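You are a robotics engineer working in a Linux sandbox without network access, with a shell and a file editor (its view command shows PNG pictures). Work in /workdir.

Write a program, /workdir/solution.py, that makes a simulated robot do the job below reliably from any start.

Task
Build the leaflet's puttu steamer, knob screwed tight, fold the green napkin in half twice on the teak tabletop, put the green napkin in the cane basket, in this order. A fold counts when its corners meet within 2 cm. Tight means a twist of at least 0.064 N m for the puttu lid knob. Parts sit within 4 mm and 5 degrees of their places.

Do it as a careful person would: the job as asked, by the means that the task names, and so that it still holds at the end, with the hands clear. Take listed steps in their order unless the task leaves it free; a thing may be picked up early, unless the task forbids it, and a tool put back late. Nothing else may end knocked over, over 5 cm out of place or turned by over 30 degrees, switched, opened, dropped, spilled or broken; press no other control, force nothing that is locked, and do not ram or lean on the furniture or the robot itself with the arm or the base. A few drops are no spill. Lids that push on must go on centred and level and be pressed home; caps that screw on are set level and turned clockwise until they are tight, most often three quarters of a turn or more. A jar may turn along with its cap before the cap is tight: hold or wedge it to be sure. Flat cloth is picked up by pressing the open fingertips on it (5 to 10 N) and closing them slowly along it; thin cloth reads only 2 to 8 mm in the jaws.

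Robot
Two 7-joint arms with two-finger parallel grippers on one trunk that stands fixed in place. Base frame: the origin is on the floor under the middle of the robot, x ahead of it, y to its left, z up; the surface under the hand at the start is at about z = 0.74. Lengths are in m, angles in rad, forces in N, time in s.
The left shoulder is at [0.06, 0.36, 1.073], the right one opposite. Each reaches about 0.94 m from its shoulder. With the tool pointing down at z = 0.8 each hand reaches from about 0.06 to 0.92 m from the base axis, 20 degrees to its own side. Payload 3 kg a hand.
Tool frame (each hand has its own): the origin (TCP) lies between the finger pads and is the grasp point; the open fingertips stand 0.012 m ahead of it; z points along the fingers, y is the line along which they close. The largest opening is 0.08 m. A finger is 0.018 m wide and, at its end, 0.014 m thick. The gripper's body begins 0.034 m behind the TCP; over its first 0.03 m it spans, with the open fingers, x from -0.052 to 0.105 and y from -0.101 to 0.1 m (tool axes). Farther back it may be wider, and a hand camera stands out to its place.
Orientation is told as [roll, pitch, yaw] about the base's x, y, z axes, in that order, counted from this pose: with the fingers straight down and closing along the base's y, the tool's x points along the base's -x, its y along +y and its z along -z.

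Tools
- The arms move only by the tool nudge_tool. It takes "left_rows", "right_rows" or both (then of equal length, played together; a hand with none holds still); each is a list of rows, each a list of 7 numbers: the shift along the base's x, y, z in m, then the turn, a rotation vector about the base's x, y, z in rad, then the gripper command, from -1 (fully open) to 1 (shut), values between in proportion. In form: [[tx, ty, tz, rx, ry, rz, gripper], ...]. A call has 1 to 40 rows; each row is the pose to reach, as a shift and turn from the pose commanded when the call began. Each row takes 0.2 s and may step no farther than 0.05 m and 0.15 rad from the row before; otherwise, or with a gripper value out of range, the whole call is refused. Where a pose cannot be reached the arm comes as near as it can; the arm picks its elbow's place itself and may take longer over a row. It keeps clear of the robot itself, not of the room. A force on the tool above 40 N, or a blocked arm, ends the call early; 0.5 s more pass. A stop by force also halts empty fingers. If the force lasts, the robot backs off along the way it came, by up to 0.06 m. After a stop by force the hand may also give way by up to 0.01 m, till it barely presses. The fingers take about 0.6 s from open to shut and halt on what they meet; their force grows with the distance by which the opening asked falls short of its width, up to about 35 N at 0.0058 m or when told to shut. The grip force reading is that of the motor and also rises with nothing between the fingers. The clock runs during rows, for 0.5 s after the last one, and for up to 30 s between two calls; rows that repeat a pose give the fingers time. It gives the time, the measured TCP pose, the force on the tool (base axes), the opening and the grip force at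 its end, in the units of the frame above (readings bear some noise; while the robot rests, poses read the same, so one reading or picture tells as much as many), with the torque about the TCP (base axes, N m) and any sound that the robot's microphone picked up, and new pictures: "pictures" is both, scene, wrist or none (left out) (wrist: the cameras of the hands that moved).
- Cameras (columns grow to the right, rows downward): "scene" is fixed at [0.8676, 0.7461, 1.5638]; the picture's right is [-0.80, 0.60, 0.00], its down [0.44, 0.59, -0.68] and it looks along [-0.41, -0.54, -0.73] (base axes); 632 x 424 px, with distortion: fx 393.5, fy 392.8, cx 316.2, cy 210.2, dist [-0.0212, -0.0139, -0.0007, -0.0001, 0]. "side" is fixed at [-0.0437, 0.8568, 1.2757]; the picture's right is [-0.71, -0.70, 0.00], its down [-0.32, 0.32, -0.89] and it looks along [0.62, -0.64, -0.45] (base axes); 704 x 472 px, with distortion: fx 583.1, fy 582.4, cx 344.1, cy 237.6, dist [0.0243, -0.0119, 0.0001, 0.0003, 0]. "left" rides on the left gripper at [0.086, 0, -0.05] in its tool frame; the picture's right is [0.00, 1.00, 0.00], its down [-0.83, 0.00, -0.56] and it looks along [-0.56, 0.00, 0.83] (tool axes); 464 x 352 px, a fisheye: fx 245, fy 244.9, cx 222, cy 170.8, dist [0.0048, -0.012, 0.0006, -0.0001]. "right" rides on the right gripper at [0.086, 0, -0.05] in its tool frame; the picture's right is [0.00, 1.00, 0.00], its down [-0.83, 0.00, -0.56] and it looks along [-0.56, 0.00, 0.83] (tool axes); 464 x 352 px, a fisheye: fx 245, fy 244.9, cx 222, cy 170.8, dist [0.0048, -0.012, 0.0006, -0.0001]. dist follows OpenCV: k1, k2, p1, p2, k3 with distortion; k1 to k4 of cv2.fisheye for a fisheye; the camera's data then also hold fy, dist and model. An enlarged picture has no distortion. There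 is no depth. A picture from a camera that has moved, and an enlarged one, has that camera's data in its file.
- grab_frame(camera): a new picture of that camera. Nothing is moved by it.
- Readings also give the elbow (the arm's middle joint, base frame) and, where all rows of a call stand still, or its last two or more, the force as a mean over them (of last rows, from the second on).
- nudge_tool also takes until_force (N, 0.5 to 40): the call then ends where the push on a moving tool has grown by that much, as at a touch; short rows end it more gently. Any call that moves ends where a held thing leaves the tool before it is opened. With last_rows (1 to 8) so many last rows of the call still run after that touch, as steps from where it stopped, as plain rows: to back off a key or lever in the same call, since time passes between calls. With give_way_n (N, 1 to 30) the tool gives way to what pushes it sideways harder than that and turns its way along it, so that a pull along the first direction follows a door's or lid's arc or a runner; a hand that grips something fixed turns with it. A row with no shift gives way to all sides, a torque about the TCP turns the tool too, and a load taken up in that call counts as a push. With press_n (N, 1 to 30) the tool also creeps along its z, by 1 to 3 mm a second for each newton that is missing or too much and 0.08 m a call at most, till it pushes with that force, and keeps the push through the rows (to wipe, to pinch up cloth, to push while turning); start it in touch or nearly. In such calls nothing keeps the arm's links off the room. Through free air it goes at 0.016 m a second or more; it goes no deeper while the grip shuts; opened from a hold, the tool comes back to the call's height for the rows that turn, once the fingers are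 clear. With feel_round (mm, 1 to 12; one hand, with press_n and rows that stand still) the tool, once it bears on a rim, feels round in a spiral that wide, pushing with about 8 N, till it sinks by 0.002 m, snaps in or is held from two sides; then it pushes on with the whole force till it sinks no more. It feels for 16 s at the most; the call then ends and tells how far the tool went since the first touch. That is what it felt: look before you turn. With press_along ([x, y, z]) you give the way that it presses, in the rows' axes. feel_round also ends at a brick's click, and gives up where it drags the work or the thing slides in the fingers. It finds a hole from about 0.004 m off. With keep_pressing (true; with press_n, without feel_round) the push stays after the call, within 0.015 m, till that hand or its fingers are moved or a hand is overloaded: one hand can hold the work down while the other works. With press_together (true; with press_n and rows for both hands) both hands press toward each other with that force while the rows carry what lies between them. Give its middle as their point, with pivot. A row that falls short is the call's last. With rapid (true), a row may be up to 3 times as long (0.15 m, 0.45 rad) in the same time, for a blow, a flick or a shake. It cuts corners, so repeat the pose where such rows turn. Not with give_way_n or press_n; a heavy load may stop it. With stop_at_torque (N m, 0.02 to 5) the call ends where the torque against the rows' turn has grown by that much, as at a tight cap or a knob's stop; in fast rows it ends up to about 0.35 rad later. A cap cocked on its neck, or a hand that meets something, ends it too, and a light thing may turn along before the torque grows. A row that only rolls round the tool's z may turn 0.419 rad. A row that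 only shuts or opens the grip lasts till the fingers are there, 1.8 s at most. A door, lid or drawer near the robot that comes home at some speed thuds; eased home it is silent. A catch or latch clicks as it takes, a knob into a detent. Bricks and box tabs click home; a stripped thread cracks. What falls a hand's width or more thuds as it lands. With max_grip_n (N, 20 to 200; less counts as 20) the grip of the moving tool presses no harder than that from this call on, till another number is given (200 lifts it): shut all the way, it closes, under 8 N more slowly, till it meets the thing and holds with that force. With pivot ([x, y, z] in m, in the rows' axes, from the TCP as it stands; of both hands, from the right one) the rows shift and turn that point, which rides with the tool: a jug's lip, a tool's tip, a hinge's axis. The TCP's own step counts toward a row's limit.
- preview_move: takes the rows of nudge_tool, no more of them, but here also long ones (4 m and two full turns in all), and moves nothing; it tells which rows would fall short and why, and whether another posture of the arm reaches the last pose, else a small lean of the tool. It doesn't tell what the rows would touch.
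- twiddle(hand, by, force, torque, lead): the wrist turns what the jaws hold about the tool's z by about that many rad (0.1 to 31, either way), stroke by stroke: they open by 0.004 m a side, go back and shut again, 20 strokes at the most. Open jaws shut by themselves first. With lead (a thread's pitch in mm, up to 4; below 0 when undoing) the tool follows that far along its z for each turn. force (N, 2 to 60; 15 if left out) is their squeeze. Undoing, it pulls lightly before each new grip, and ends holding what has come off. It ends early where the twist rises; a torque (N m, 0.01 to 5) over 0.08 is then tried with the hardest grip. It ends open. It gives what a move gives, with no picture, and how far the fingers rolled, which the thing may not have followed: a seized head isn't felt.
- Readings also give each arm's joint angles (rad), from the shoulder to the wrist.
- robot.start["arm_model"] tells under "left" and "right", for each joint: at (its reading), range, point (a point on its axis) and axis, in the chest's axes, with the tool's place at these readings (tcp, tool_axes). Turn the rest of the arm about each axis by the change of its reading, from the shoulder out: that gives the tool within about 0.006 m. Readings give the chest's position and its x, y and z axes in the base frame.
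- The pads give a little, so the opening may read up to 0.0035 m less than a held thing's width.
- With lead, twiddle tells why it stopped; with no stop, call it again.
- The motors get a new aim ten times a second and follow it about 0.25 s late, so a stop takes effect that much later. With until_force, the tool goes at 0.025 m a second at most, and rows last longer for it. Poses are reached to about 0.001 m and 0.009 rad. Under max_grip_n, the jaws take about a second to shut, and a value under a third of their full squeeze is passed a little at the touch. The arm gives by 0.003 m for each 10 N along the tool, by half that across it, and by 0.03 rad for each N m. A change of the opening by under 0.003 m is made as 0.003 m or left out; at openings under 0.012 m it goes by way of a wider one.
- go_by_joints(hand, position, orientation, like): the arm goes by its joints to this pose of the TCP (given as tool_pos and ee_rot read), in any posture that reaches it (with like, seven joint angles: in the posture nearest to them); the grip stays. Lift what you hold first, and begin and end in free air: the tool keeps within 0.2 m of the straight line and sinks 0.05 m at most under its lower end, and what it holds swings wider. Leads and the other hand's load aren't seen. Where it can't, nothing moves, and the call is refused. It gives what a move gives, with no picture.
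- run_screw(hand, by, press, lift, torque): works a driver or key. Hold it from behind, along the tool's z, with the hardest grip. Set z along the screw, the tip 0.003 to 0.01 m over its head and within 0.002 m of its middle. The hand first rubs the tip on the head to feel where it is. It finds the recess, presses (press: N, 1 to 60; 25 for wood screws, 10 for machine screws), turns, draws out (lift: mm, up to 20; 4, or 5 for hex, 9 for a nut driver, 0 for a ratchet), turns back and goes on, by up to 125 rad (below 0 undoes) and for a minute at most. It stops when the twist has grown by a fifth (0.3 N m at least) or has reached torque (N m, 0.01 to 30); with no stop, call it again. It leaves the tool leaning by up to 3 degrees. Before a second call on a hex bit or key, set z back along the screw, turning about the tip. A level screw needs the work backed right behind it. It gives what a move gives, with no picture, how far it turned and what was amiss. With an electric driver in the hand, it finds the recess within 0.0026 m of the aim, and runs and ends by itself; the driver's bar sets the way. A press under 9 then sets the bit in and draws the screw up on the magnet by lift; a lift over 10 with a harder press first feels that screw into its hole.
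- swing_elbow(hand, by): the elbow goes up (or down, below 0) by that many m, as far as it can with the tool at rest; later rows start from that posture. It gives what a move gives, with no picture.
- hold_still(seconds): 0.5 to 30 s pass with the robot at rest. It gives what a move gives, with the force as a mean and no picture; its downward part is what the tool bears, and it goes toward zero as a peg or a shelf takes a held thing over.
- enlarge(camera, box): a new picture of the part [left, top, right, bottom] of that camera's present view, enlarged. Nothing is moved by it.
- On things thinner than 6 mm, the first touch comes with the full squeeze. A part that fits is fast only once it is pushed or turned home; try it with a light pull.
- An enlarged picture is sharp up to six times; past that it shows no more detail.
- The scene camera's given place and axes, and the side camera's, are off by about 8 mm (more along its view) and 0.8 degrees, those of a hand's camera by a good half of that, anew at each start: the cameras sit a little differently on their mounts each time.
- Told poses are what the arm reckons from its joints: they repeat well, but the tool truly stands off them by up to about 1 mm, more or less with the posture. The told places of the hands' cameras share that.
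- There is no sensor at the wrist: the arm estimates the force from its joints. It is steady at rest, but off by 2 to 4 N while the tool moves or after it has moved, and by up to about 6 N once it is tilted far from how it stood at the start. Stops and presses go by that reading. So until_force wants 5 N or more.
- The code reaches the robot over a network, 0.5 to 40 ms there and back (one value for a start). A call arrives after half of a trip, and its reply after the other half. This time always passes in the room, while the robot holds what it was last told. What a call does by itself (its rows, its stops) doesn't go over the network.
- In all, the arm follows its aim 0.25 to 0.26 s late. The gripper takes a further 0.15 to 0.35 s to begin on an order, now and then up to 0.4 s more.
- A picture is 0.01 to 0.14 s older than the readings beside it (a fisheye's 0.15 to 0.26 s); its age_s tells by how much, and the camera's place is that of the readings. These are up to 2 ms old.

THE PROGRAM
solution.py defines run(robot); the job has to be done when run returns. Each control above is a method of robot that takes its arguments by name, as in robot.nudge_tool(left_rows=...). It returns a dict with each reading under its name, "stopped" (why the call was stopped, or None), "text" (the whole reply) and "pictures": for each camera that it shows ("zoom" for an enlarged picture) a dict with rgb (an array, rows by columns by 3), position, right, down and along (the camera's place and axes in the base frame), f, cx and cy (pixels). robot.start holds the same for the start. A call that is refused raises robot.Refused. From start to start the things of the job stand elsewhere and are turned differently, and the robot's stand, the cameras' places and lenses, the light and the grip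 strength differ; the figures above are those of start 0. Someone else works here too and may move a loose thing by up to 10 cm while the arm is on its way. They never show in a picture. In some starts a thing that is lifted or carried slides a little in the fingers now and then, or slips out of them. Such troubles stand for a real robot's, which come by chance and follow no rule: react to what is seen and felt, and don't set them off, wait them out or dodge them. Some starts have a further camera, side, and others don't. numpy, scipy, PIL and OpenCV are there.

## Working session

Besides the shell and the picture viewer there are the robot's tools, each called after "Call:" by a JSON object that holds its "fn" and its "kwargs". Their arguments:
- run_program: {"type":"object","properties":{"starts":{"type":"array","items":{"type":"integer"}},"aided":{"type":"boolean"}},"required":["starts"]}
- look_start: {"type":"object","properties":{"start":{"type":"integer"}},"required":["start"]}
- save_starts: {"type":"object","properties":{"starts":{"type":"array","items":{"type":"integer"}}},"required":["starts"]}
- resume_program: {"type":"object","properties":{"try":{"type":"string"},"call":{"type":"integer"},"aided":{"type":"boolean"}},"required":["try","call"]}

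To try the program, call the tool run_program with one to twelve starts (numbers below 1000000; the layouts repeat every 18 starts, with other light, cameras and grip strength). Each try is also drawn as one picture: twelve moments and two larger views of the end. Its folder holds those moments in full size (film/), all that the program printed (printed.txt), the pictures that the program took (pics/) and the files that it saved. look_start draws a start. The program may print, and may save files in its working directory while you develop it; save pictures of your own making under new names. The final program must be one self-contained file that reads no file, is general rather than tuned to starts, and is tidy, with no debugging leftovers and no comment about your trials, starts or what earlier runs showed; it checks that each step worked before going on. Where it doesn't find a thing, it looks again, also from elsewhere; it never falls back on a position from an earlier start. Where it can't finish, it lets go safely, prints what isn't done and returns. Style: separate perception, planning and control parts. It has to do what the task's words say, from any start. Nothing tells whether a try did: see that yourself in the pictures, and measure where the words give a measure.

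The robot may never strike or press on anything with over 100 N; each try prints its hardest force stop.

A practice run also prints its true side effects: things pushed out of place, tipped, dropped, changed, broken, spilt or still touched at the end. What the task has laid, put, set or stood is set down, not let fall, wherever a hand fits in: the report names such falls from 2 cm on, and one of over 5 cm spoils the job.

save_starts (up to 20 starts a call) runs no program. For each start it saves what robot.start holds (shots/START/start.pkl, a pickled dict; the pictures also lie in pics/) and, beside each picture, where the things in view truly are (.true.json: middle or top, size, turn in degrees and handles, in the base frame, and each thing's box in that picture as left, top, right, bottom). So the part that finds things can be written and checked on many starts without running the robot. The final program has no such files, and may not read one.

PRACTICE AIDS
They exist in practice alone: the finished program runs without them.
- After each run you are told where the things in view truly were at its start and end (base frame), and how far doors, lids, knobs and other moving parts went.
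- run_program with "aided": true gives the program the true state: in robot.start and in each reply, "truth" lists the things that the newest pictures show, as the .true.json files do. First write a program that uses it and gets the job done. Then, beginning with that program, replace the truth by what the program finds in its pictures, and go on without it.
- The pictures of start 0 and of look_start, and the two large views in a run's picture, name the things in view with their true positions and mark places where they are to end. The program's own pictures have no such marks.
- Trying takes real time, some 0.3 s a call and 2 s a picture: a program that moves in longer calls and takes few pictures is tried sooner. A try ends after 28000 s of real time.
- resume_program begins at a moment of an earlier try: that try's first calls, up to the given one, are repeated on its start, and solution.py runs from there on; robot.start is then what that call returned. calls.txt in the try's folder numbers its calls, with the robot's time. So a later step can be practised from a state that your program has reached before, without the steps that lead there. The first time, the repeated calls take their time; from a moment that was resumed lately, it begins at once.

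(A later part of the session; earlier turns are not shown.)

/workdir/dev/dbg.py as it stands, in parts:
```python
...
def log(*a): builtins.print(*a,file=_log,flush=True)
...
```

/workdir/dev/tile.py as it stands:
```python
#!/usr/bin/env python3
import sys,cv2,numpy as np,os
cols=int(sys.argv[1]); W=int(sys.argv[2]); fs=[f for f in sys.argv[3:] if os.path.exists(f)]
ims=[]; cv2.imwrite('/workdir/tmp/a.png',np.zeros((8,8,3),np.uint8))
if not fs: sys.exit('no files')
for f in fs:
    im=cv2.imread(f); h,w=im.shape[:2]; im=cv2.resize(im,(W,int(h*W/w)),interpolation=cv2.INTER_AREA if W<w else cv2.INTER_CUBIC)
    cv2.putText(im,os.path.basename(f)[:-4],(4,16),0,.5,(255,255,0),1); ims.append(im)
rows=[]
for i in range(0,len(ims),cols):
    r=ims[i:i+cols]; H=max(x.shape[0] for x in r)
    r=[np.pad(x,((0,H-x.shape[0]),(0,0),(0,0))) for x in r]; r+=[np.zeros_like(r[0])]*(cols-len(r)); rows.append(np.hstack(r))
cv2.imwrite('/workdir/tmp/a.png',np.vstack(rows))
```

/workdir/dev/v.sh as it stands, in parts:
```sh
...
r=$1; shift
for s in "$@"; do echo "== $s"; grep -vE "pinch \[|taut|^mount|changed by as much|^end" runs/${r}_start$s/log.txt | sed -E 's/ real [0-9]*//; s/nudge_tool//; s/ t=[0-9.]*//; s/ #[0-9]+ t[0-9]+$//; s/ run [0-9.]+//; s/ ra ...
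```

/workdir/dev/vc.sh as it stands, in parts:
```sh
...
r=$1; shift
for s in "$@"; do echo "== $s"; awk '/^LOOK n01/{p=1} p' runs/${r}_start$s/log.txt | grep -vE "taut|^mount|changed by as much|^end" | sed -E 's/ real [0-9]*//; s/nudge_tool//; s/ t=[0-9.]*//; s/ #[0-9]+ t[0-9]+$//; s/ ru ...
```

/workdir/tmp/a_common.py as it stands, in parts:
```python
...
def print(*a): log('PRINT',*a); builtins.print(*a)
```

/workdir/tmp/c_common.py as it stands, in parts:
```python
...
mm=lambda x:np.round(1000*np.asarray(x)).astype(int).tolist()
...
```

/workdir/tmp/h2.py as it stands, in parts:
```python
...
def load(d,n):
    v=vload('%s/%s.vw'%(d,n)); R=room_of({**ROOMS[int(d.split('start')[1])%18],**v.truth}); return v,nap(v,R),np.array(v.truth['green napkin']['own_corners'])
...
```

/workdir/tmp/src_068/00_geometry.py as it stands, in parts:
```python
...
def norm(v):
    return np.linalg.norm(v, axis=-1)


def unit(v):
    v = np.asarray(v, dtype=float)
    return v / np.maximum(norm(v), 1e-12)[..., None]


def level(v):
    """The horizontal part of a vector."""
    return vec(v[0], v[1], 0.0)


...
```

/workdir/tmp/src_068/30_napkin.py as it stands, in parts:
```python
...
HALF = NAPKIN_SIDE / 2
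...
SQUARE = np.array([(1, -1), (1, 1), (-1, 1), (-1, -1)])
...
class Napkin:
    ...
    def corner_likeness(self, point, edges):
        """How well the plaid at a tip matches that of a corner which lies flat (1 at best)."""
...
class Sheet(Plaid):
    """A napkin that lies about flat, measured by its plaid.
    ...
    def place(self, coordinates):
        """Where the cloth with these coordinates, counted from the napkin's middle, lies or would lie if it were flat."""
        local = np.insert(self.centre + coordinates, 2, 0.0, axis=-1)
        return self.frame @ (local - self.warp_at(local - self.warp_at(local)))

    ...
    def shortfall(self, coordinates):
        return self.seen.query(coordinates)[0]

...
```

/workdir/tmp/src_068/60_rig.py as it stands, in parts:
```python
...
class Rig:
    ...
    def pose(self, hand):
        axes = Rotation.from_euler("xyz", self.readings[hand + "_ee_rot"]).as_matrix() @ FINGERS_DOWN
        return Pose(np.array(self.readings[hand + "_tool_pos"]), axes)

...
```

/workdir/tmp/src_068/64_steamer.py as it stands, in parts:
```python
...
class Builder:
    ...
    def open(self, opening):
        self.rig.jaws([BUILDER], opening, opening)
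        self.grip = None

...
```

View /workdir/tmp/a.png

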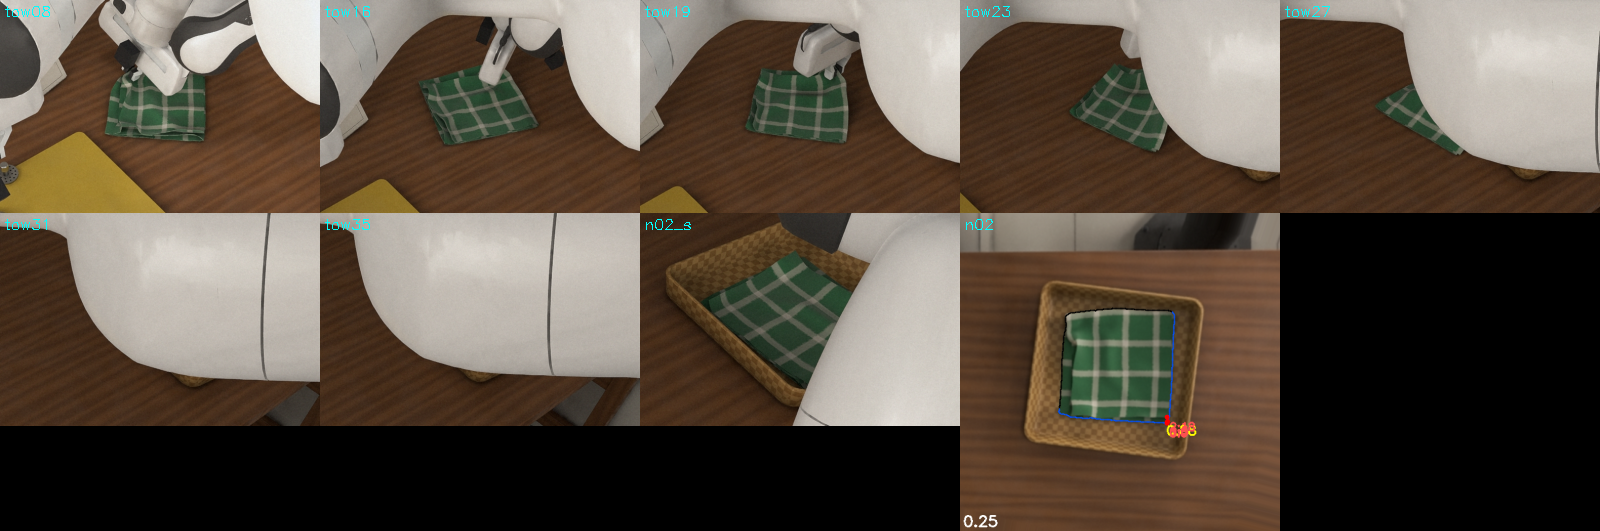

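```bash
cd /workdir
grep -h -E "BUILT|^end|CAPPED" runs/064_start*/log.txt | tr '\n' ';' | cut -c1-900; echo; for s in 198 204 207; do grep -m1 LOOK runs/064_start$s/log.txt | grep -o "real.*"; done; for s in 274 283 273 285; do echo == $s; grep -E "LOOK|PLAN|PRINT|STROKE" runs/068_start$s/log.txt | sed -E 's/ #[0-9]+ t[0-9]+ real/ r/; s/ f0 / /; s/ run [0-9.]+ / /' | cut -c1-140 | head -24; done
```

```text
BUILT t 759.4 #466;CAPPED;end t 1552.8 real 4402;    try: B.build(); log('BUILT t',P.rig.readings['time'],'#%d'%P.rig.ncall);CAPPED;end t 1584.9 real 4364;BUILT t 428.7 #259;end t 836.9 real 2664;BUILT t 448.6 #273;CAPPED;end t 1334.9 real 4411;BUILT t 553.6 #334;CAPPED;end t 1648.1 real 4364;BUILT t 561.7 #348;end t 974.4 real 2852;BUILT t 675.6 #421;end t 1046.6 real 2729;BUILT t 479.1 #280;end t 809.9 real 2070;BUILT t 480.0 #277;end t 804.3 real 2130;BUILT t 521.3 #312;end t 992.4 real 2849;BUILT t 572.5 #349;end t 897.8 real 2424;BUILT t 535.1 #324;end t 921.0 real 2566;

real %.0f'%(time.time()-T0),'foot',B.foot); tlog('on',*[x for x in B.stack+[S] if NAMES[x] in TRUTH])
real 1098
real 939
== 274
LOOK n01 0.23 0 [254, 167]  r 103
 PLAN thruF span 0.211 167>172 [114, 112]  lr
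LOOK n02 0.46 0 [290, 255]  r 332
 PLAN hemF span 0.207 98>172 [159, 32]  lr
LOOK n03 0.77 0 [370, 299]  r 457
 PLAN hem span 0.221 -92>-15 [487, -33]  lr
LOOK n04 0.80 0 [365, 313]  r 599
 PLAN hemF span 0.254 -17>-22 [465, -14]  lr
LOOK n05 0.95 1 [362, 353] sheet 0:s2/d5/z5 1:s4/d7/z11 2:s5/d10/z10 3:s13/d12/z6 hems [3, 2, 3, 3] r 779
 STROKE l
LOOK n06 0.95 1 [358, 353] sheet 0:s3/d4/z5 1:s4/d6/z11 2:s6/d11/z10 3:s5/d6/z6 hems [3, 3, 3, 2] r 807
 PLAN hemPF span 0.210 -23>-15 [397, 7]  lr
LOOK n07 0.78 0 [360, 304]  r 1048
 PLAN hemF span 0.239 75>165 [148, 93]  lr
LOOK n08 0.95 1 [358, 355] sheet 0:s6/d5/z5 1:s5/d6/z7 2:s9/d18/z16 3:s20/d35/z0 hems [4, 10, 3, 1] r 1304
 STROKE ll
LOOK n09 0.95 1 [358, 356] sheet 0:s5/d5/z5 1:s5/d5/z7 2:s6/d12/z13 3:s20/d34/z0 hems [4, 11, 3, 1] r 1358
 PLAN hemP span 0.216 -14>-15 [397, 7]  lr
LOOK n10 0.93 1 [365, 353] sheet 0:s4/d4/z5 1:s17/d33/z19 2:s5/d8/z11 3:s18/d33/z0 hems [19, 11, 3, 1] r 1581
== 283
LOOK n01 0.18 0 [236, 162]  r 103
 PLAN thru span 0.181 6>-15 [442, 16]  lr
LOOK n02 0.44 0 [332, 272]  r 338
 PLAN thru span 0.251 149>165 [148, 183]  lr
PRINT a pinch came up empty
LOOK n03 0.43 0 [322, 264]  r 418
 PLAN hemS span 0.126 109>150 [176, 137]  lr
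LOOK n04 0.37 0 [331, 230]  r 566
 PLAN thru span 0.258 44>-22 [435, -5]  lr
LOOK n05 0.45 0 [307, 289]  r 781
 PLAN hem span 0.174 -141>165 [163, 163]  lr
LOOK n06 0.68 0 [349, 292]  r 1025
 PLAN hem span 0.167 -8>-15 [442, 36]  lr
LOOK n07 0.68 0 [357, 274]  r 1271
 PLAN hemFS span 0.269 72>-15 [415, 39]  lr
LOOK n08 0.60 0 [356, 229]  r 1536
== 273
LOOK n01 0.21 0 [249, 162]  r 95
 PLAN thru span 0.222 -33>-8 [461, 46]  lr
LOOK n02 0.43 0 [290, 273]  r 330
 PLAN hemPF span 0.235 54>0 [462, 7]  lr
LOOK n03 0.75 0 [353, 330]  r 470
 PLAN hemF span 0.260 -4>0 [478, 27]  lr
LOOK n04 0.86 1 [351, 340] sheet 0:s6/d11/z10 1:s23/d30/z5 2:s26/d40/z20 3:s7/d4/z0 hems [12, 23, 3, 2] r 580
 STROKE -lllll
LOOK n05 0.94 1 [357, 351] sheet 0:s7/d12/z11 1:s14/d16/z3 2:s5/d4/z1 3:s6/d5/z0 hems [10, 5, 2, 3] r 691
 STROKE -
LOOK n06 0.93 1 [355, 351] sheet 0:s7/d12/z11 1:s14/d16/z3 2:s5/d3/z1 3:s6/d5/z0 hems [11, 6, 2, 2] r 697
 PLAN hemPF span 0.251 -4>0 [462, 47]  lr
LOOK n07 0.87 1 [354, 344] sheet 0:s3/d3/z5 1:s26/d38/z2 2:s39/d43/z0 3:s5/d15/z18 hems [2, 5, 31, 6] r 875
 STROKE llllll
LOOK n08 0.86 1 [353, 347] sheet 0:s4/d4/z4 1:s34/d60/z0 2:s20/d45/z12 3:s5/d13/z18 hems [3, 5, 33, 3] r 1035
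 PLAN hemPF span 0.252 1>0 [462, 47]  lr
LOOK n09 0.93 1 [357, 356] sheet 0:s8/d13/z13 1:s14/d14/z0 2:s7/d6/z2 3:s7/d4/z0 hems [15, 12, 2, 2] r 1250
 STROKE rl
LOOK n10 0.96 1 [356, 355] sheet 0:s4/d9/z9 1:s14/d14/z0 2:s7/d6/z2 3:s5/d5/z0 hems [3, 10, 2, 2] r 1319
 STROKE -
LOOK n11 0.96 1 [357, 354] sheet 0:s5/d9/z9 1:s14/d15/z0 2:s8/d5/z2 3:s6/d6/z0 hems [4, 10, 2, 2] r 1324
 PLAN fold span 0.319 175>-105 [214, -30]  lr
LOOK n12 0.44 0 [362, 167] d [4, 5, 352, 353, 355, 356] z [12, 0, 0, 8] r 1537
PRINT the corners of the first fold do not meet
== 285
LOOK n01 0.24 0 [267, 171]  r 96
 PLAN thru span 0.199 -157>158 [155, 248]  lr
LOOK n02 0.44 0 [313, 274]  r 337
 PLAN hemF span 0.243 102>165 [163, 227]  lr
LOOK n03 0.87 1 [355, 353] sheet 0:s6/d12/z14 1:s5/d4/z5 2:s5/d4/z0 3:s46/d46/z6 hems [2, 3, 34, 17] r 457
 STROKE llllll
LOOK n04 0.76 0 [347, 338]  r 565
 PLAN hemF span 0.256 -115>158 [140, 248]  lr
LOOK n05 0.94 1 [359, 353] sheet 0:s8/d11/z9 1:s4/d3/z7 2:s4/d4/z0 3:s10/d15/z12 hems [2, 3, 14, 2] r 819
 STROKE ll
LOOK n06 0.95 1 [363, 362] sheet 0:s8/d8/z4 1:s3/d4/z10 2:s4/d3/z0 3:s19/d20/z0 hems [1, 7, 7, 1] r 883
 PLAN hemF span 0.254 71>-45 [473, 45]  lr
LOOK n07 0.97 1 [363, 357] sheet 0:s5/d5/z0 1:s9/d10/z0 2:s3/d3/z5 3:s14/d16/z8 hems [1, 2, 1, 2] r 1102
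 STROKE -l
LOOK n08 0.97 1 [363, 357] sheet 0:s5/d4/z0 1:s9/d10/z0 2:s3/d4/z5 3:s7/d7/z6 hems [2, 2, 1, 2] r 1139
 PLAN hemF span 0.257 -45>-45 [473, 45]  lr
LOOK n09 0.96 1 [369, 360] sheet 0:s5/d5/z5 1:s6/d16/z24 2:s5/d2/z0 3:s8/d13/z11 hems [2, 1, 3, 1] r 1334
 PLAN fold span 0.317 143>90 [265, 283]  lr
LOOK n10 0.48 0 [360, 185] d [17, 42, 319, 326, 346, 354] z [5, 0, 0, 10] r 1510
LOOK n11 0.48 f1 1 [359, 187] d [17, 43, 324, 326, 351, 355] z [3, 0, 2, 9] r 1656
 PLAN turn span 0.126 2>-3 [136, 225] (0.0, 0.15) lr
PRINT a layer stayed on the table
LOOK n12 0.46 f1 1 [348, 189] d [18, 39, 318, 322, 332, 337] z [26, -1, 1, 10] r 1765
 PLAN turn span 0.130 2>-2 [144, 225] (0.0, 0.15) lr
```

```bash
cd /workdir; cat tmp/h2.py | head -30; python tmp/h2.py runs/068_start* 2>&1 | cut -c1-200; for s in 270 271 276 279 282 286 288 297; do echo == $s; grep -E "LOOK|PLAN|PRINT|STROKE" runs/068_start$s/log.txt | awk '/PLAN fold/{print; exit} {print}' | sed -E 's/ #[0-9]+ t[0-9]+ real.*//; s/ f0 / /; s/ run [0-9.]+ / /; s/LOOK n.. //; s/ span [0-9.]+//' | cut -c1-110 | tail -4; done
```

```text
import os,sys,re,glob
os.chdir('/workdir/tmp/dry')
exec(''.join(open(f).read() for f in sorted(glob.glob('/workdir/src/*.py'))))
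import pickle
src=open('/workdir/dev/lib.py').read(); exec(src[src.index('def vload'):])
src=open('/workdir/dev/t_lays.py').read(); exec(src[src.index('def room_of'):src.index('src=open')])
ROOMS=pickle.load(open('/workdir/tmp/rooms.pkl','rb')); mm=lambda x:np.round(1000*np.asarray(x)).astype(int).tolist()
def load(d,n):
    v=vload('%s/%s.vw'%(d,n)); R=room_of({**ROOMS[int(d.split('start')[1])%18],**v.truth}); return v,nap(v,R),np.array(v.truth['green napkin']['own_corners'])
def one(d):
    L=open(d+'/log.txt').read().split('\n'); last=None; out=[]
    for i,l in enumerate(L):
        if l.startswith('LOOK'): last=l.split()[1]
        if l.startswith(' PLAN fold'):
            a,b=map(lambda x:np.radians(float(x)),re.search(r'(-?\d+)>(-?\d+)',l).groups())
            looks=[x.split()[1] for x in L[i:] if x.startswith('LOOK')][:2]
            if not looks: continue
            v0,N0,c0=load(d,last); S=Sheet(N0); f0=frame(N0.middle,a); q0=f0.inverse()@c0; margins=[S.margin(f0.R@w) for w in ((1,0,0),(-1,0,0))]
            idx={(sx,sy):int(np.argmax(sx*q0[:,0]+sy*q0[:,1])) for sx in(1,-1) for sy in(1,-1)}
            sh={k:S.shortfall(SQUARE*HALF)[np.argmin(norm(S.place(SQUARE*HALF)-c0[j]))] for k,j in idx.items()}
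            for n in looks[-1:]:
                v,N,c=load(d,n); f=frame(N.middle,b); cs=N.corners_round(f); pl=Plaid(N); ow=pl.axis_toward(-f.R[:,0]); s='%s/%s %s '%(d[14:17],d.split('start')[1],n)
                for sy,k,j in((1,2,1),(-1,3,0)):
                    side=pl.axis_toward(sy*f.R[:,1]); bot,top=c[idx[1,sy]],c[idx[-1,sy]]
                    s+='| pre b%2d/z%2d t%2d/z%2d: bot-top %3d lat %3d zb %2d zt %2d seen %3d w %d '%(mm(sh[1,sy]),mm(c0[idx[1,sy],2]-.741),mm(sh[-1,sy]),mm(c0[idx[-1,sy],2]-.741),mm((bot-top)@ow),mm((bot-top)@side),mm(bot[2]-.741),mm(top[2]-.741),mm(pl.set_back(cs[k],ow,side,margins[1]-.002)),mm(norm(cs[k]-cs[j])))
                out.append(s)
    return out
if __name__=='__main__':
    from multiprocessing import Pool
    for o in Pool(os.cpu_count()).map(one,sorted(sum([glob.glob('/workdir/runs/%s_start*'%r) for r in sys.argv[1:]],[]))):
== 270
0.51 0 [345, 260] 
 PLAN hemF 95>135 [177, 169]  lr
0.94 1 [358, 354] sheet 0:s8/d7/z2 1:s4/d3/z3 2:s6/d4/z0 3:s5/d5/z6 hems [2, 3, 9, 2]
 PLAN fold -44>-75 [271, 13]  lr
== 271
0.73 0 [369, 305] 
 PLAN hemF -167>90 [205, 321]  lr
0.95 1 [359, 356] sheet 0:s6/d4/z0 1:s4/d3/z1 2:s3/d4/z5 3:s5/d4/z6 hems [2, 3, 5, 2]
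 PLAN fold -90>-90 [220, 154]  lr
== 276
0.94 1 [359, 355] sheet 0:s4/d7/z8 1:s5/d2/z0 2:s6/d5/z0 3:s14/d26/z12 hems [9, 3, 2, 4]
 PLAN hemF -16>-8 [461, -8]  lr
0.96 1 [360, 356] sheet 0:s7/d5/z2 1:s4/d8/z10 2:s2/d4/z10 3:s4/d5/z0 hems [6, 1, 3, 3]
 PLAN fold 174>-112 [234, -79]  lr
== 279
0.93 1 [355, 354] sheet 0:s6/d5/z0 1:s11/d12/z8 2:s4/d6/z12 3:s7/d7/z3 hems [14, 3, 2, 2]
 STROKE l-
0.95 1 [358, 354] sheet 0:s5/d5/z0 1:s11/d14/z7 2:s3/d1/z4 3:s7/d6/z3 hems [10, 2, 2, 2]
 PLAN fold 177>90 [220, 196]  lr
== 282
0.50 0 [301, 277] 
 PLAN hemF -8>-8 [491, -76]  lr
0.91 1 [358, 349] sheet 0:s4/d4/z0 1:s8/d9/z0 2:s5/d4/z0 3:s5/d3/z0 hems [7, 4, 3, 11]
 PLAN fold 172>-120 [270, -83]  lr
== 286
0.42 0 [317, 286] 
 PLAN hemPF 36>7 [386, 103]  lr
0.95 1 [357, 356] sheet 0:s4/d2/z0 1:s2/d2/z1 2:s3/d3/z8 3:s6/d6/z1 hems [4, 3, 1, 4]
 PLAN fold -173>-105 [214, -36]  lr
== 288
0.72 0 [353, 279] 
 PLAN hemPF 68>-8 [431, -31]  lr
0.95 1 [357, 357] sheet 0:s6/d8/z8 1:s4/d4/z0 2:s3/d6/z6 3:s6/d12/z15 hems [12, 3, 2, 2]
 PLAN fold 173>-112 [219, -63]  lr
== 297
0.94 1 [360, 356] sheet 0:s5/d5/z0 1:s3/d8/z9 2:s1/d5/z13 3:s3/d7/z14 hems [2, 14, 2, 2]
 STROKE r
0.95 1 [360, 355] sheet 0:s6/d6/z0 1:s3/d8/z9 2:s5/d1/z0 3:s3/d6/z14 hems [2, 9, 2, 2]
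 PLAN fold -179>90 [220, 197]  lr
```

```bash
cd /workdir; python tmp/h2.py 068 2>&1 | cut -c1-200; python dev/tile.py 4 400 runs/068_start270/n03.png runs/068_start270/n04.png runs/068_start270/n04_s.png runs/068_start273/n12.png runs/068_start285/n09.png runs/068_start285/n10.png runs/068_start285/n10_s.png runs/068_start273/n12_s.png
```

```text
068/270 n05 | pre b 4/z 3 t 8/z12: bot-top  -1 lat -10 zb  0 zt  2 seen   1 w 177 | pre b 6/z 0 t 5/z 6: bot-top -35 lat  16 zb  2 zt  7 seen   0 w 176 
068/271 n06 | pre b 4/z 1 t 6/z 0: bot-top  -4 lat  -2 zb  0 zt  0 seen   2 w 179 | pre b 3/z 5 t 5/z 6: bot-top   1 lat   9 zb  3 zt  5 seen   0 w 176 
068/273 n13 | pre b 5/z 0 t 5/z 9: bot-top   0 lat   3 zb  8 zt 12 seen  -2 w 152 | pre b 8/z 2 t14/z 0: bot-top   3 lat  -1 zb  0 zt  0 seen   1 w 165 
068/276 n08 | pre b 7/z 2 t 4/z10: bot-top  -1 lat   2 zb  3 zt 10 seen   0 w 176 | pre b 4/z 0 t 2/z10: bot-top  -3 lat  -7 zb  9 zt 12 seen   2 w 178 
068/279 n06 | pre b 7/z 3 t 3/z 4: bot-top  -5 lat  -7 zb  0 zt  5 seen   1 w 171 | pre b 5/z 0 t10/z 7: bot-top  -1 lat   4 zb  0 zt  0 seen   1 w 176 
068/282 n05 | pre b 5/z 0 t 5/z 0: bot-top  -4 lat -343 zb  0 zt  0 seen   8 w 326 | pre b 4/z 0 t 7/z 0: bot-top  22 lat 346 zb  0 zt  0 seen  10 w 347 
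068/282 n06 | pre b 5/z 0 t 5/z 0: bot-top  -5 lat  -6 zb  0 zt  0 seen   1 w 177 | pre b 4/z 0 t 7/z 0: bot-top   1 lat  19 zb  0 zt  1 seen   3 w 174 
068/282 n07 | pre b 5/z 0 t 5/z 0: bot-top  -6 lat  -7 zb  0 zt  0 seen   1 w 177 | pre b 5/z 0 t 8/z 0: bot-top   5 lat  16 zb  0 zt  1 seen   7 w 173 
068/285 n11 | pre b 5/z 0 t 8/z11: bot-top -15 lat   4 zb  2 zt  9 seen  -1 w 162 | pre b 7/z24 t 5/z 5: bot-top -31 lat -29 zb  0 zt  3 seen   3 w 165 
068/286 n05 | pre b 4/z 0 t 6/z 1: bot-top  -1 lat   2 zb  0 zt  3 seen   3 w 167 | pre b 2/z 1 t 3/z 8: bot-top  -2 lat  -4 zb  0 zt  9 seen  -1 w 177 
068/288 n06 | pre b 3/z 6 t 6/z15: bot-top  -7 lat   4 zb  0 zt  8 seen   1 w 177 | pre b 4/z 0 t 6/z 8: bot-top  -4 lat  -1 zb  0 zt  6 seen   0 w 177 
068/297 n07 | pre b 3/z14 t 5/z 0: bot-top  -5 lat  -5 zb  0 zt  3 seen   3 w 166 | pre b 6/z 0 t 3/z 9: bot-top  -2 lat   3 zb  0 zt  6 seen   1 w 175 
```

View /workdir/tmp/a.png

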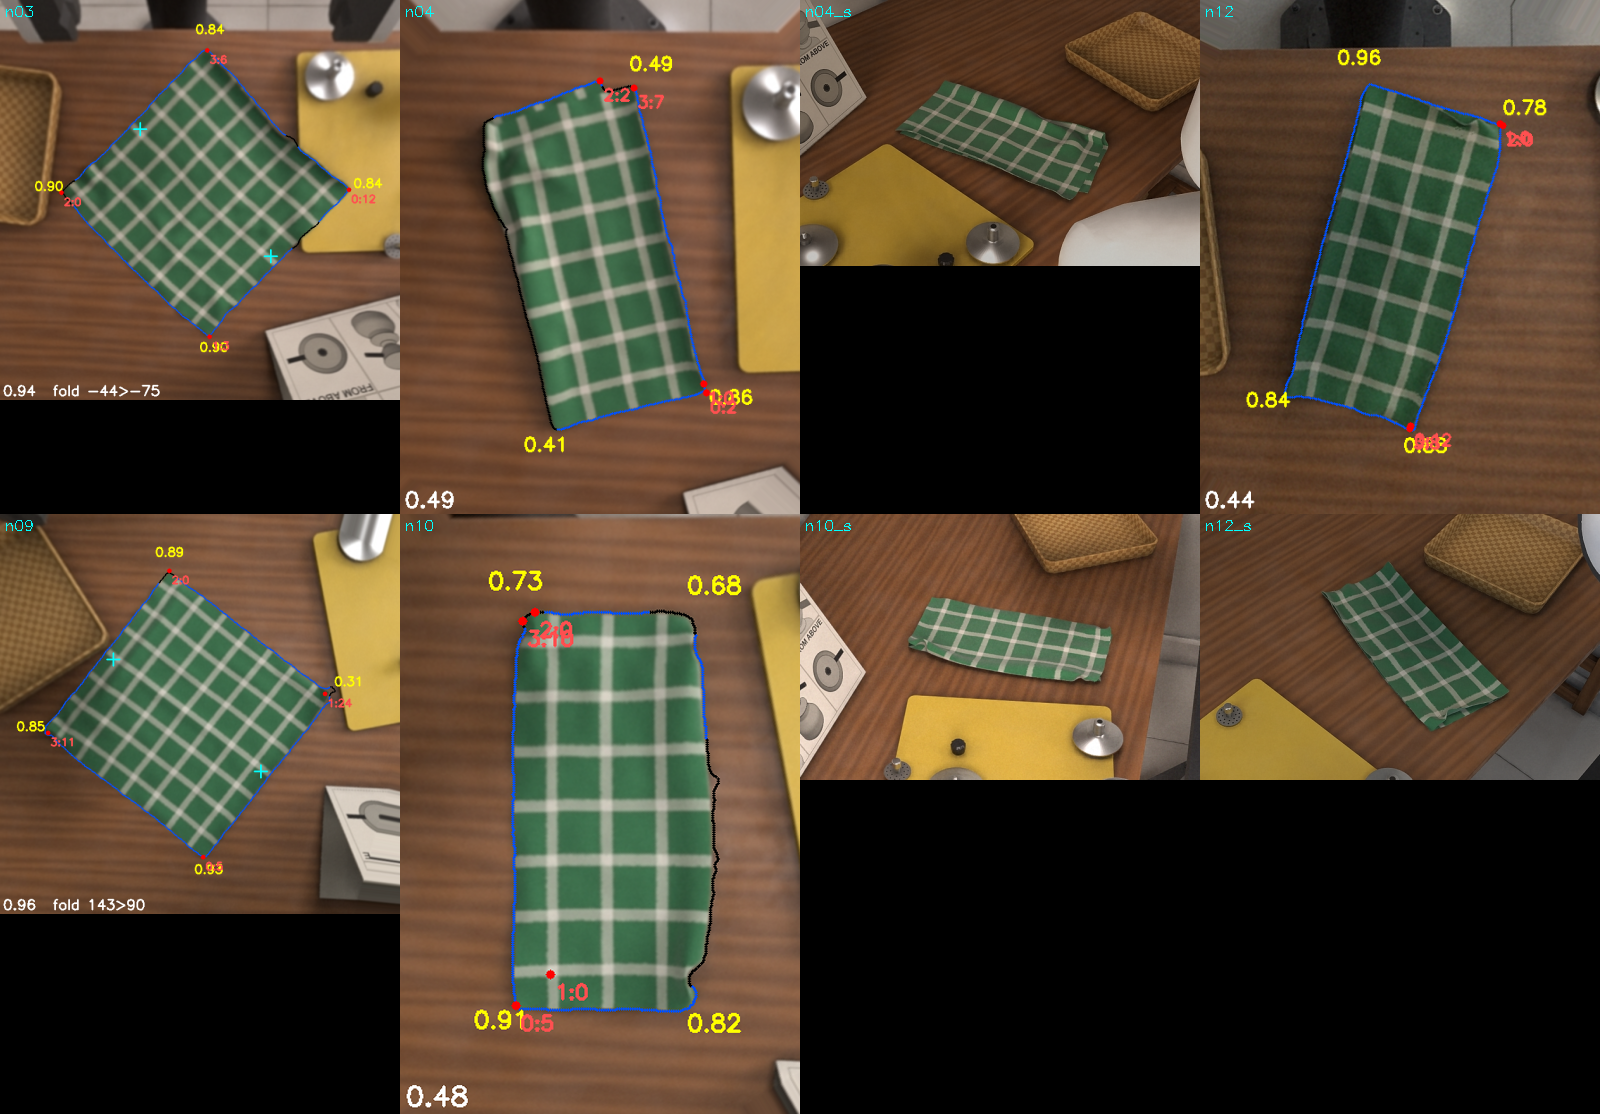

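```bash
cd /workdir; cat > tmp/h4.py <<'EOF'
exec(open('/workdir/tmp/h2.py').read().split("def one(d)")[0])
def one(d):
    out=[]
    for l in open(d+'/log.txt'):
        if l.startswith('LOOK') and ' sheet ' in l:
            n=l.split()[1]
            try: v,N,c=load(d,n)
            except Exception: continue
            S=Sheet(N); ideal=S.place(SQUARE*HALF); sf=S.shortfall(SQUARE*HALF)
            for i,p in enumerate(ideal):
                k=np.argmin(norm(c-p)); t=min(N.tips,key=lambda t:norm(t.p-p))
                edges=np.array([unit(ideal[(i+1)%4]-p),unit(ideal[i-1]-p)])
                view=unit(level(p-v.pose.p)) if hasattr(v,'pose') else 0*p
                z=c[k,2]-.741-.01*(c[k,2]>.7495 and abs(c[k,2]-.751)<.003 and 0)
                out.append((sf[i],norm(level(c[k]-p)),z,t.likeness if norm(t.p-p)<.03 else 0,N.corner_likeness(p,edges),norm(t.p-p)))
    return out
from multiprocessing import Pool
A=np.array(sum(Pool(os.cpu_count()).map(one,sorted(sum([glob.glob('/workdir/runs/%s_start*'%r) for r in sys.argv[1:]],[]))),[])); np.save('/workdir/tmp/h4.npy',A)
A=A[A[:,0]<.011]; print(len(A))
for lo,hi in ((-1,.003),(.003,.008),(.008,.013),(.013,.018),(.018,.1)):
    B=A[(A[:,2]>=lo)&(A[:,2]<hi)]; print(lo,hi,len(B),'tip',np.round(np.percentile(B[:,3],[10,25,50,75,90]),2),'ideal',np.round(np.percentile(B[:,4],[10,25,50,75,90]),2),'s',mm(np.percentile(B[:,0],[25,50,75])))
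EOF
time python tmp/h4.py 066 068
```

```text
278
-1 0.003 120 tip [0.81 0.87 0.89 0.92 0.93] ideal [0.77 0.82 0.85 0.88 0.91] s [5, 6, 7]
0.003 0.008 63 tip [0.76 0.84 0.9  0.92 0.94] ideal [0.75 0.81 0.85 0.89 0.91] s [3, 4, 5]
0.008 0.013 59 tip [0.68 0.83 0.87 0.91 0.93] ideal [0.67 0.75 0.82 0.86 0.89] s [4, 5, 6]
0.013 0.018 24 tip [0.63 0.73 0.84 0.87 0.89] ideal [0.57 0.66 0.8  0.86 0.89] s [4, 6, 8]
0.018 0.1 12 tip [0.59 0.65 0.74 0.85 0.88] ideal [0.62 0.7  0.79 0.86 0.89] s [5, 6, 7]
real	0m12.886s
user	0m24.336s
sys	0m0.628s
```

```bash
cd /workdir; cat > tmp/h5.py <<'EOF'
import re,glob,numpy as np
st=[];fresh=[]
for d in sorted(glob.glob('/workdir/runs/06[568]_start*')):
    prev=None;act=None
    for l in open(d+'/log.txt'):
        if l.startswith(' STROKE'): act='s'
        elif l.startswith(' PLAN'): act=l.split()[1]
        elif l.startswith('LOOK'):
            m={int(a):tuple(map(int,b)) for a,*b in re.findall(r'(\d):s(\d+)/d(\d+)/z(-?\d+)',l)}
            if len(m)==4:
                if act=='s' and prev: st+=[(m[k][2],prev[k][2]) for k in m if prev[k][0]>9 and m[k][0]<=11]
                elif act and act!='s': fresh.append((act,sorted(m[k][2] for k in m if m[k][0]<=11)))
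            prev=m if len(m)==4 else None; act=None
print('stroked',sorted(st))
for a in sorted({a for a,_ in fresh}): print(a,[z[-2:] for b,z in fresh if b==a])
EOF
python tmp/h5.py | cut -c1-700; grep -n "no room to take" -B12 -A3 src/64_steamer.py | head -80; grep -v "^  #" runs/064_start198/log.txt | cut -c1-200 | sed -n 1,60p | tail -32
```

```text
stroked [(0, 0), (0, 0), (0, 0), (0, 0), (0, 0), (0, 0), (0, 0), (0, 3), (0, 15), (1, 0), (1, 20), (2, 31), (3, 13), (5, 20), (6, 6), (6, 8), (6, 21), (7, 1), (7, 8), (8, 14), (9, 15), (10, 10), (10, 19), (11, 1), (11, 14), (11, 18), (12, 14), (12, 15), (13, 14), (14, 13), (14, 14), (15, 10), (19, 16), (20, 25), (22, 16), (31, 38)]
fold [[0, 0], [0, 0]]
hem [[10, 11], [0, 3]]
hemF [[0, 1], [8, 9], [2, 3], [4, 7], [3, 8], [0, 10], [0, 7], [13, 15], [0, 0], [14, 15], [0, 6], [2, 3], [0, 0], [5, 9], [0, 6], [7, 14], [0, 0], [2, 10], [0, 15], [4, 8], [3, 8], [13, 14], [6, 11], [3, 3], [2, 8], [3, 6], [4, 9], [5, 6], [0, 10], [10, 11], [7, 16], [0, 14], [10, 10], [0, 0], [5, 14], [9, 12], [0, 5], [11, 24]]
hemFS [[0, 1], [9]]
hemP [[4, 5], [1, 10], [2, 8], [5, 11]]
hemPF [[0, 12], [0, 3], [0, 6], [7, 8], [4, 12], [1, 6], [5, 11], [8, 11], [10, 10], [6, 11], [14, 14], [0, 0], [8, 16], [4, 7], [0, 0], [2, 11], [5, 18], [2, 13], [8, 12], [1, 8], [8, 15], [13, 14]]
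hemPFS [[0, 13]]
thru [[5, 9]]
  on nozzle foot [0.545 0.689 0.831] yaw 92.0 tilt 0
  on cup foot [0.5448 0.6888 0.857 ] yaw 60.0 tilt 0
  on cup foot [0.5448 0.6888 0.857 ] yaw 60.0 tilt 0
   inspect v12-13 #108 t182.0 sieve err [ 1.6  1.6 -2.6] tilt 2/0 true [0.659, 0.395, 0.764] 101.0
   close sieve pitch 0.0 0.0123 0.0123
   lower sieve h -3.5 dxy [ 0.2 -0.3] w 0.0123 F [ 0.1 -0.8  6.4]
   held sieve err [ 0.2 -0.1 -3.5] tilt 0/0 true [0.612, 0.291, 0.764] 100.0
   inspect v14-15 #134 t220.4 sieve err [-0.1 -0.3  3. ] tilt 6/0 true [0.612, 0.291, 0.764] 100.0
   close sieve pitch 0.0 0.0123 0.0123
   close sieve pitch 0.0 0.0122 0.0123
   lower sieve h 0.3 dxy [-0.5 -0.4] w 0.0122 F [-0.7 -1.5  6.5]
   held sieve err [-0.3 -0.5  0.3] tilt 0/0 true [0.545, 0.689, 0.894] 100.0
ADDED sieve #157 t 256.1 real 494 foot [0.5453 0.6888 0.74  ]
  on pot foot [0.546 0.69  0.74 ] yaw 14.0 tilt 0
  on nozzle foot [0.545 0.689 0.831] yaw 92.0 tilt 0
  on cup foot [0.5448 0.6888 0.857 ] yaw 60.0 tilt 0
  on sieve foot [0.544 0.689 0.88 ] yaw 100.0 tilt 0
  on sieve foot [0.544 0.689 0.88 ] yaw 100.0 tilt 0
   inspect v16-17 #165 t267.3 lid err [  3.4   2.  -17.5] tilt 169/0 true [0.563, 0.477, 0.77] -167.0
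PRINT Building the steamer: the hand has no room to take the lid.
   inspect v18-19 #175 t280.9 lid err [  3.3   1.9 -17.5] tilt 171/0 true [0.563, 0.477, 0.77] -167.0
   inspect v20-21 #182 t293.7 cup err [ 1.5 -0.9 -0.1] tilt 4/0 true [0.557, 0.71, 0.888] 60.0
   inspect v22-23 #191 t307.9 lid err [  1.2  -3.7 -15.6] tilt 170/0 true [0.563, 0.477, 0.77] -167.0
PRINT Building the steamer: the hand has no room to take the lid.
   inspect v24-25 #201 t321.7 lid err [  0.7  -3.6 -17.2] tilt 171/0 true [0.563, 0.477, 0.77] -167.0
   inspect v26-27 #208 t332.9 cup err [ 1.7 -0.9 -0.1] tilt 4/0 true [0.557, 0.71, 0.888] 60.0
   inspect v28-29 #217 t347.1 lid err [ -1.8  -2.9 -17.3] tilt 171/0 true [0.563, 0.477, 0.77] -167.0
PRINT Building the steamer: the hand has no room to take the lid.
   inspect v30-31 #227 t359.3 lid err [  3.4   2.1 -17.9] tilt 169/0 true [0.563, 0.477, 0.77] -167.0
   inspect v32-33 #234 t370.5 cup err [ 2.1 -1.   0.2] tilt 5/0 true [0.557, 0.71, 0.888] 60.0
   inspect v34-35 #243 t384.8 lid err [  0.3   3.5 -17.1] tilt 169/0 true [0.563, 0.477, 0.77] -167.0
PRINT Building the steamer: the hand has no room to take the lid.
```

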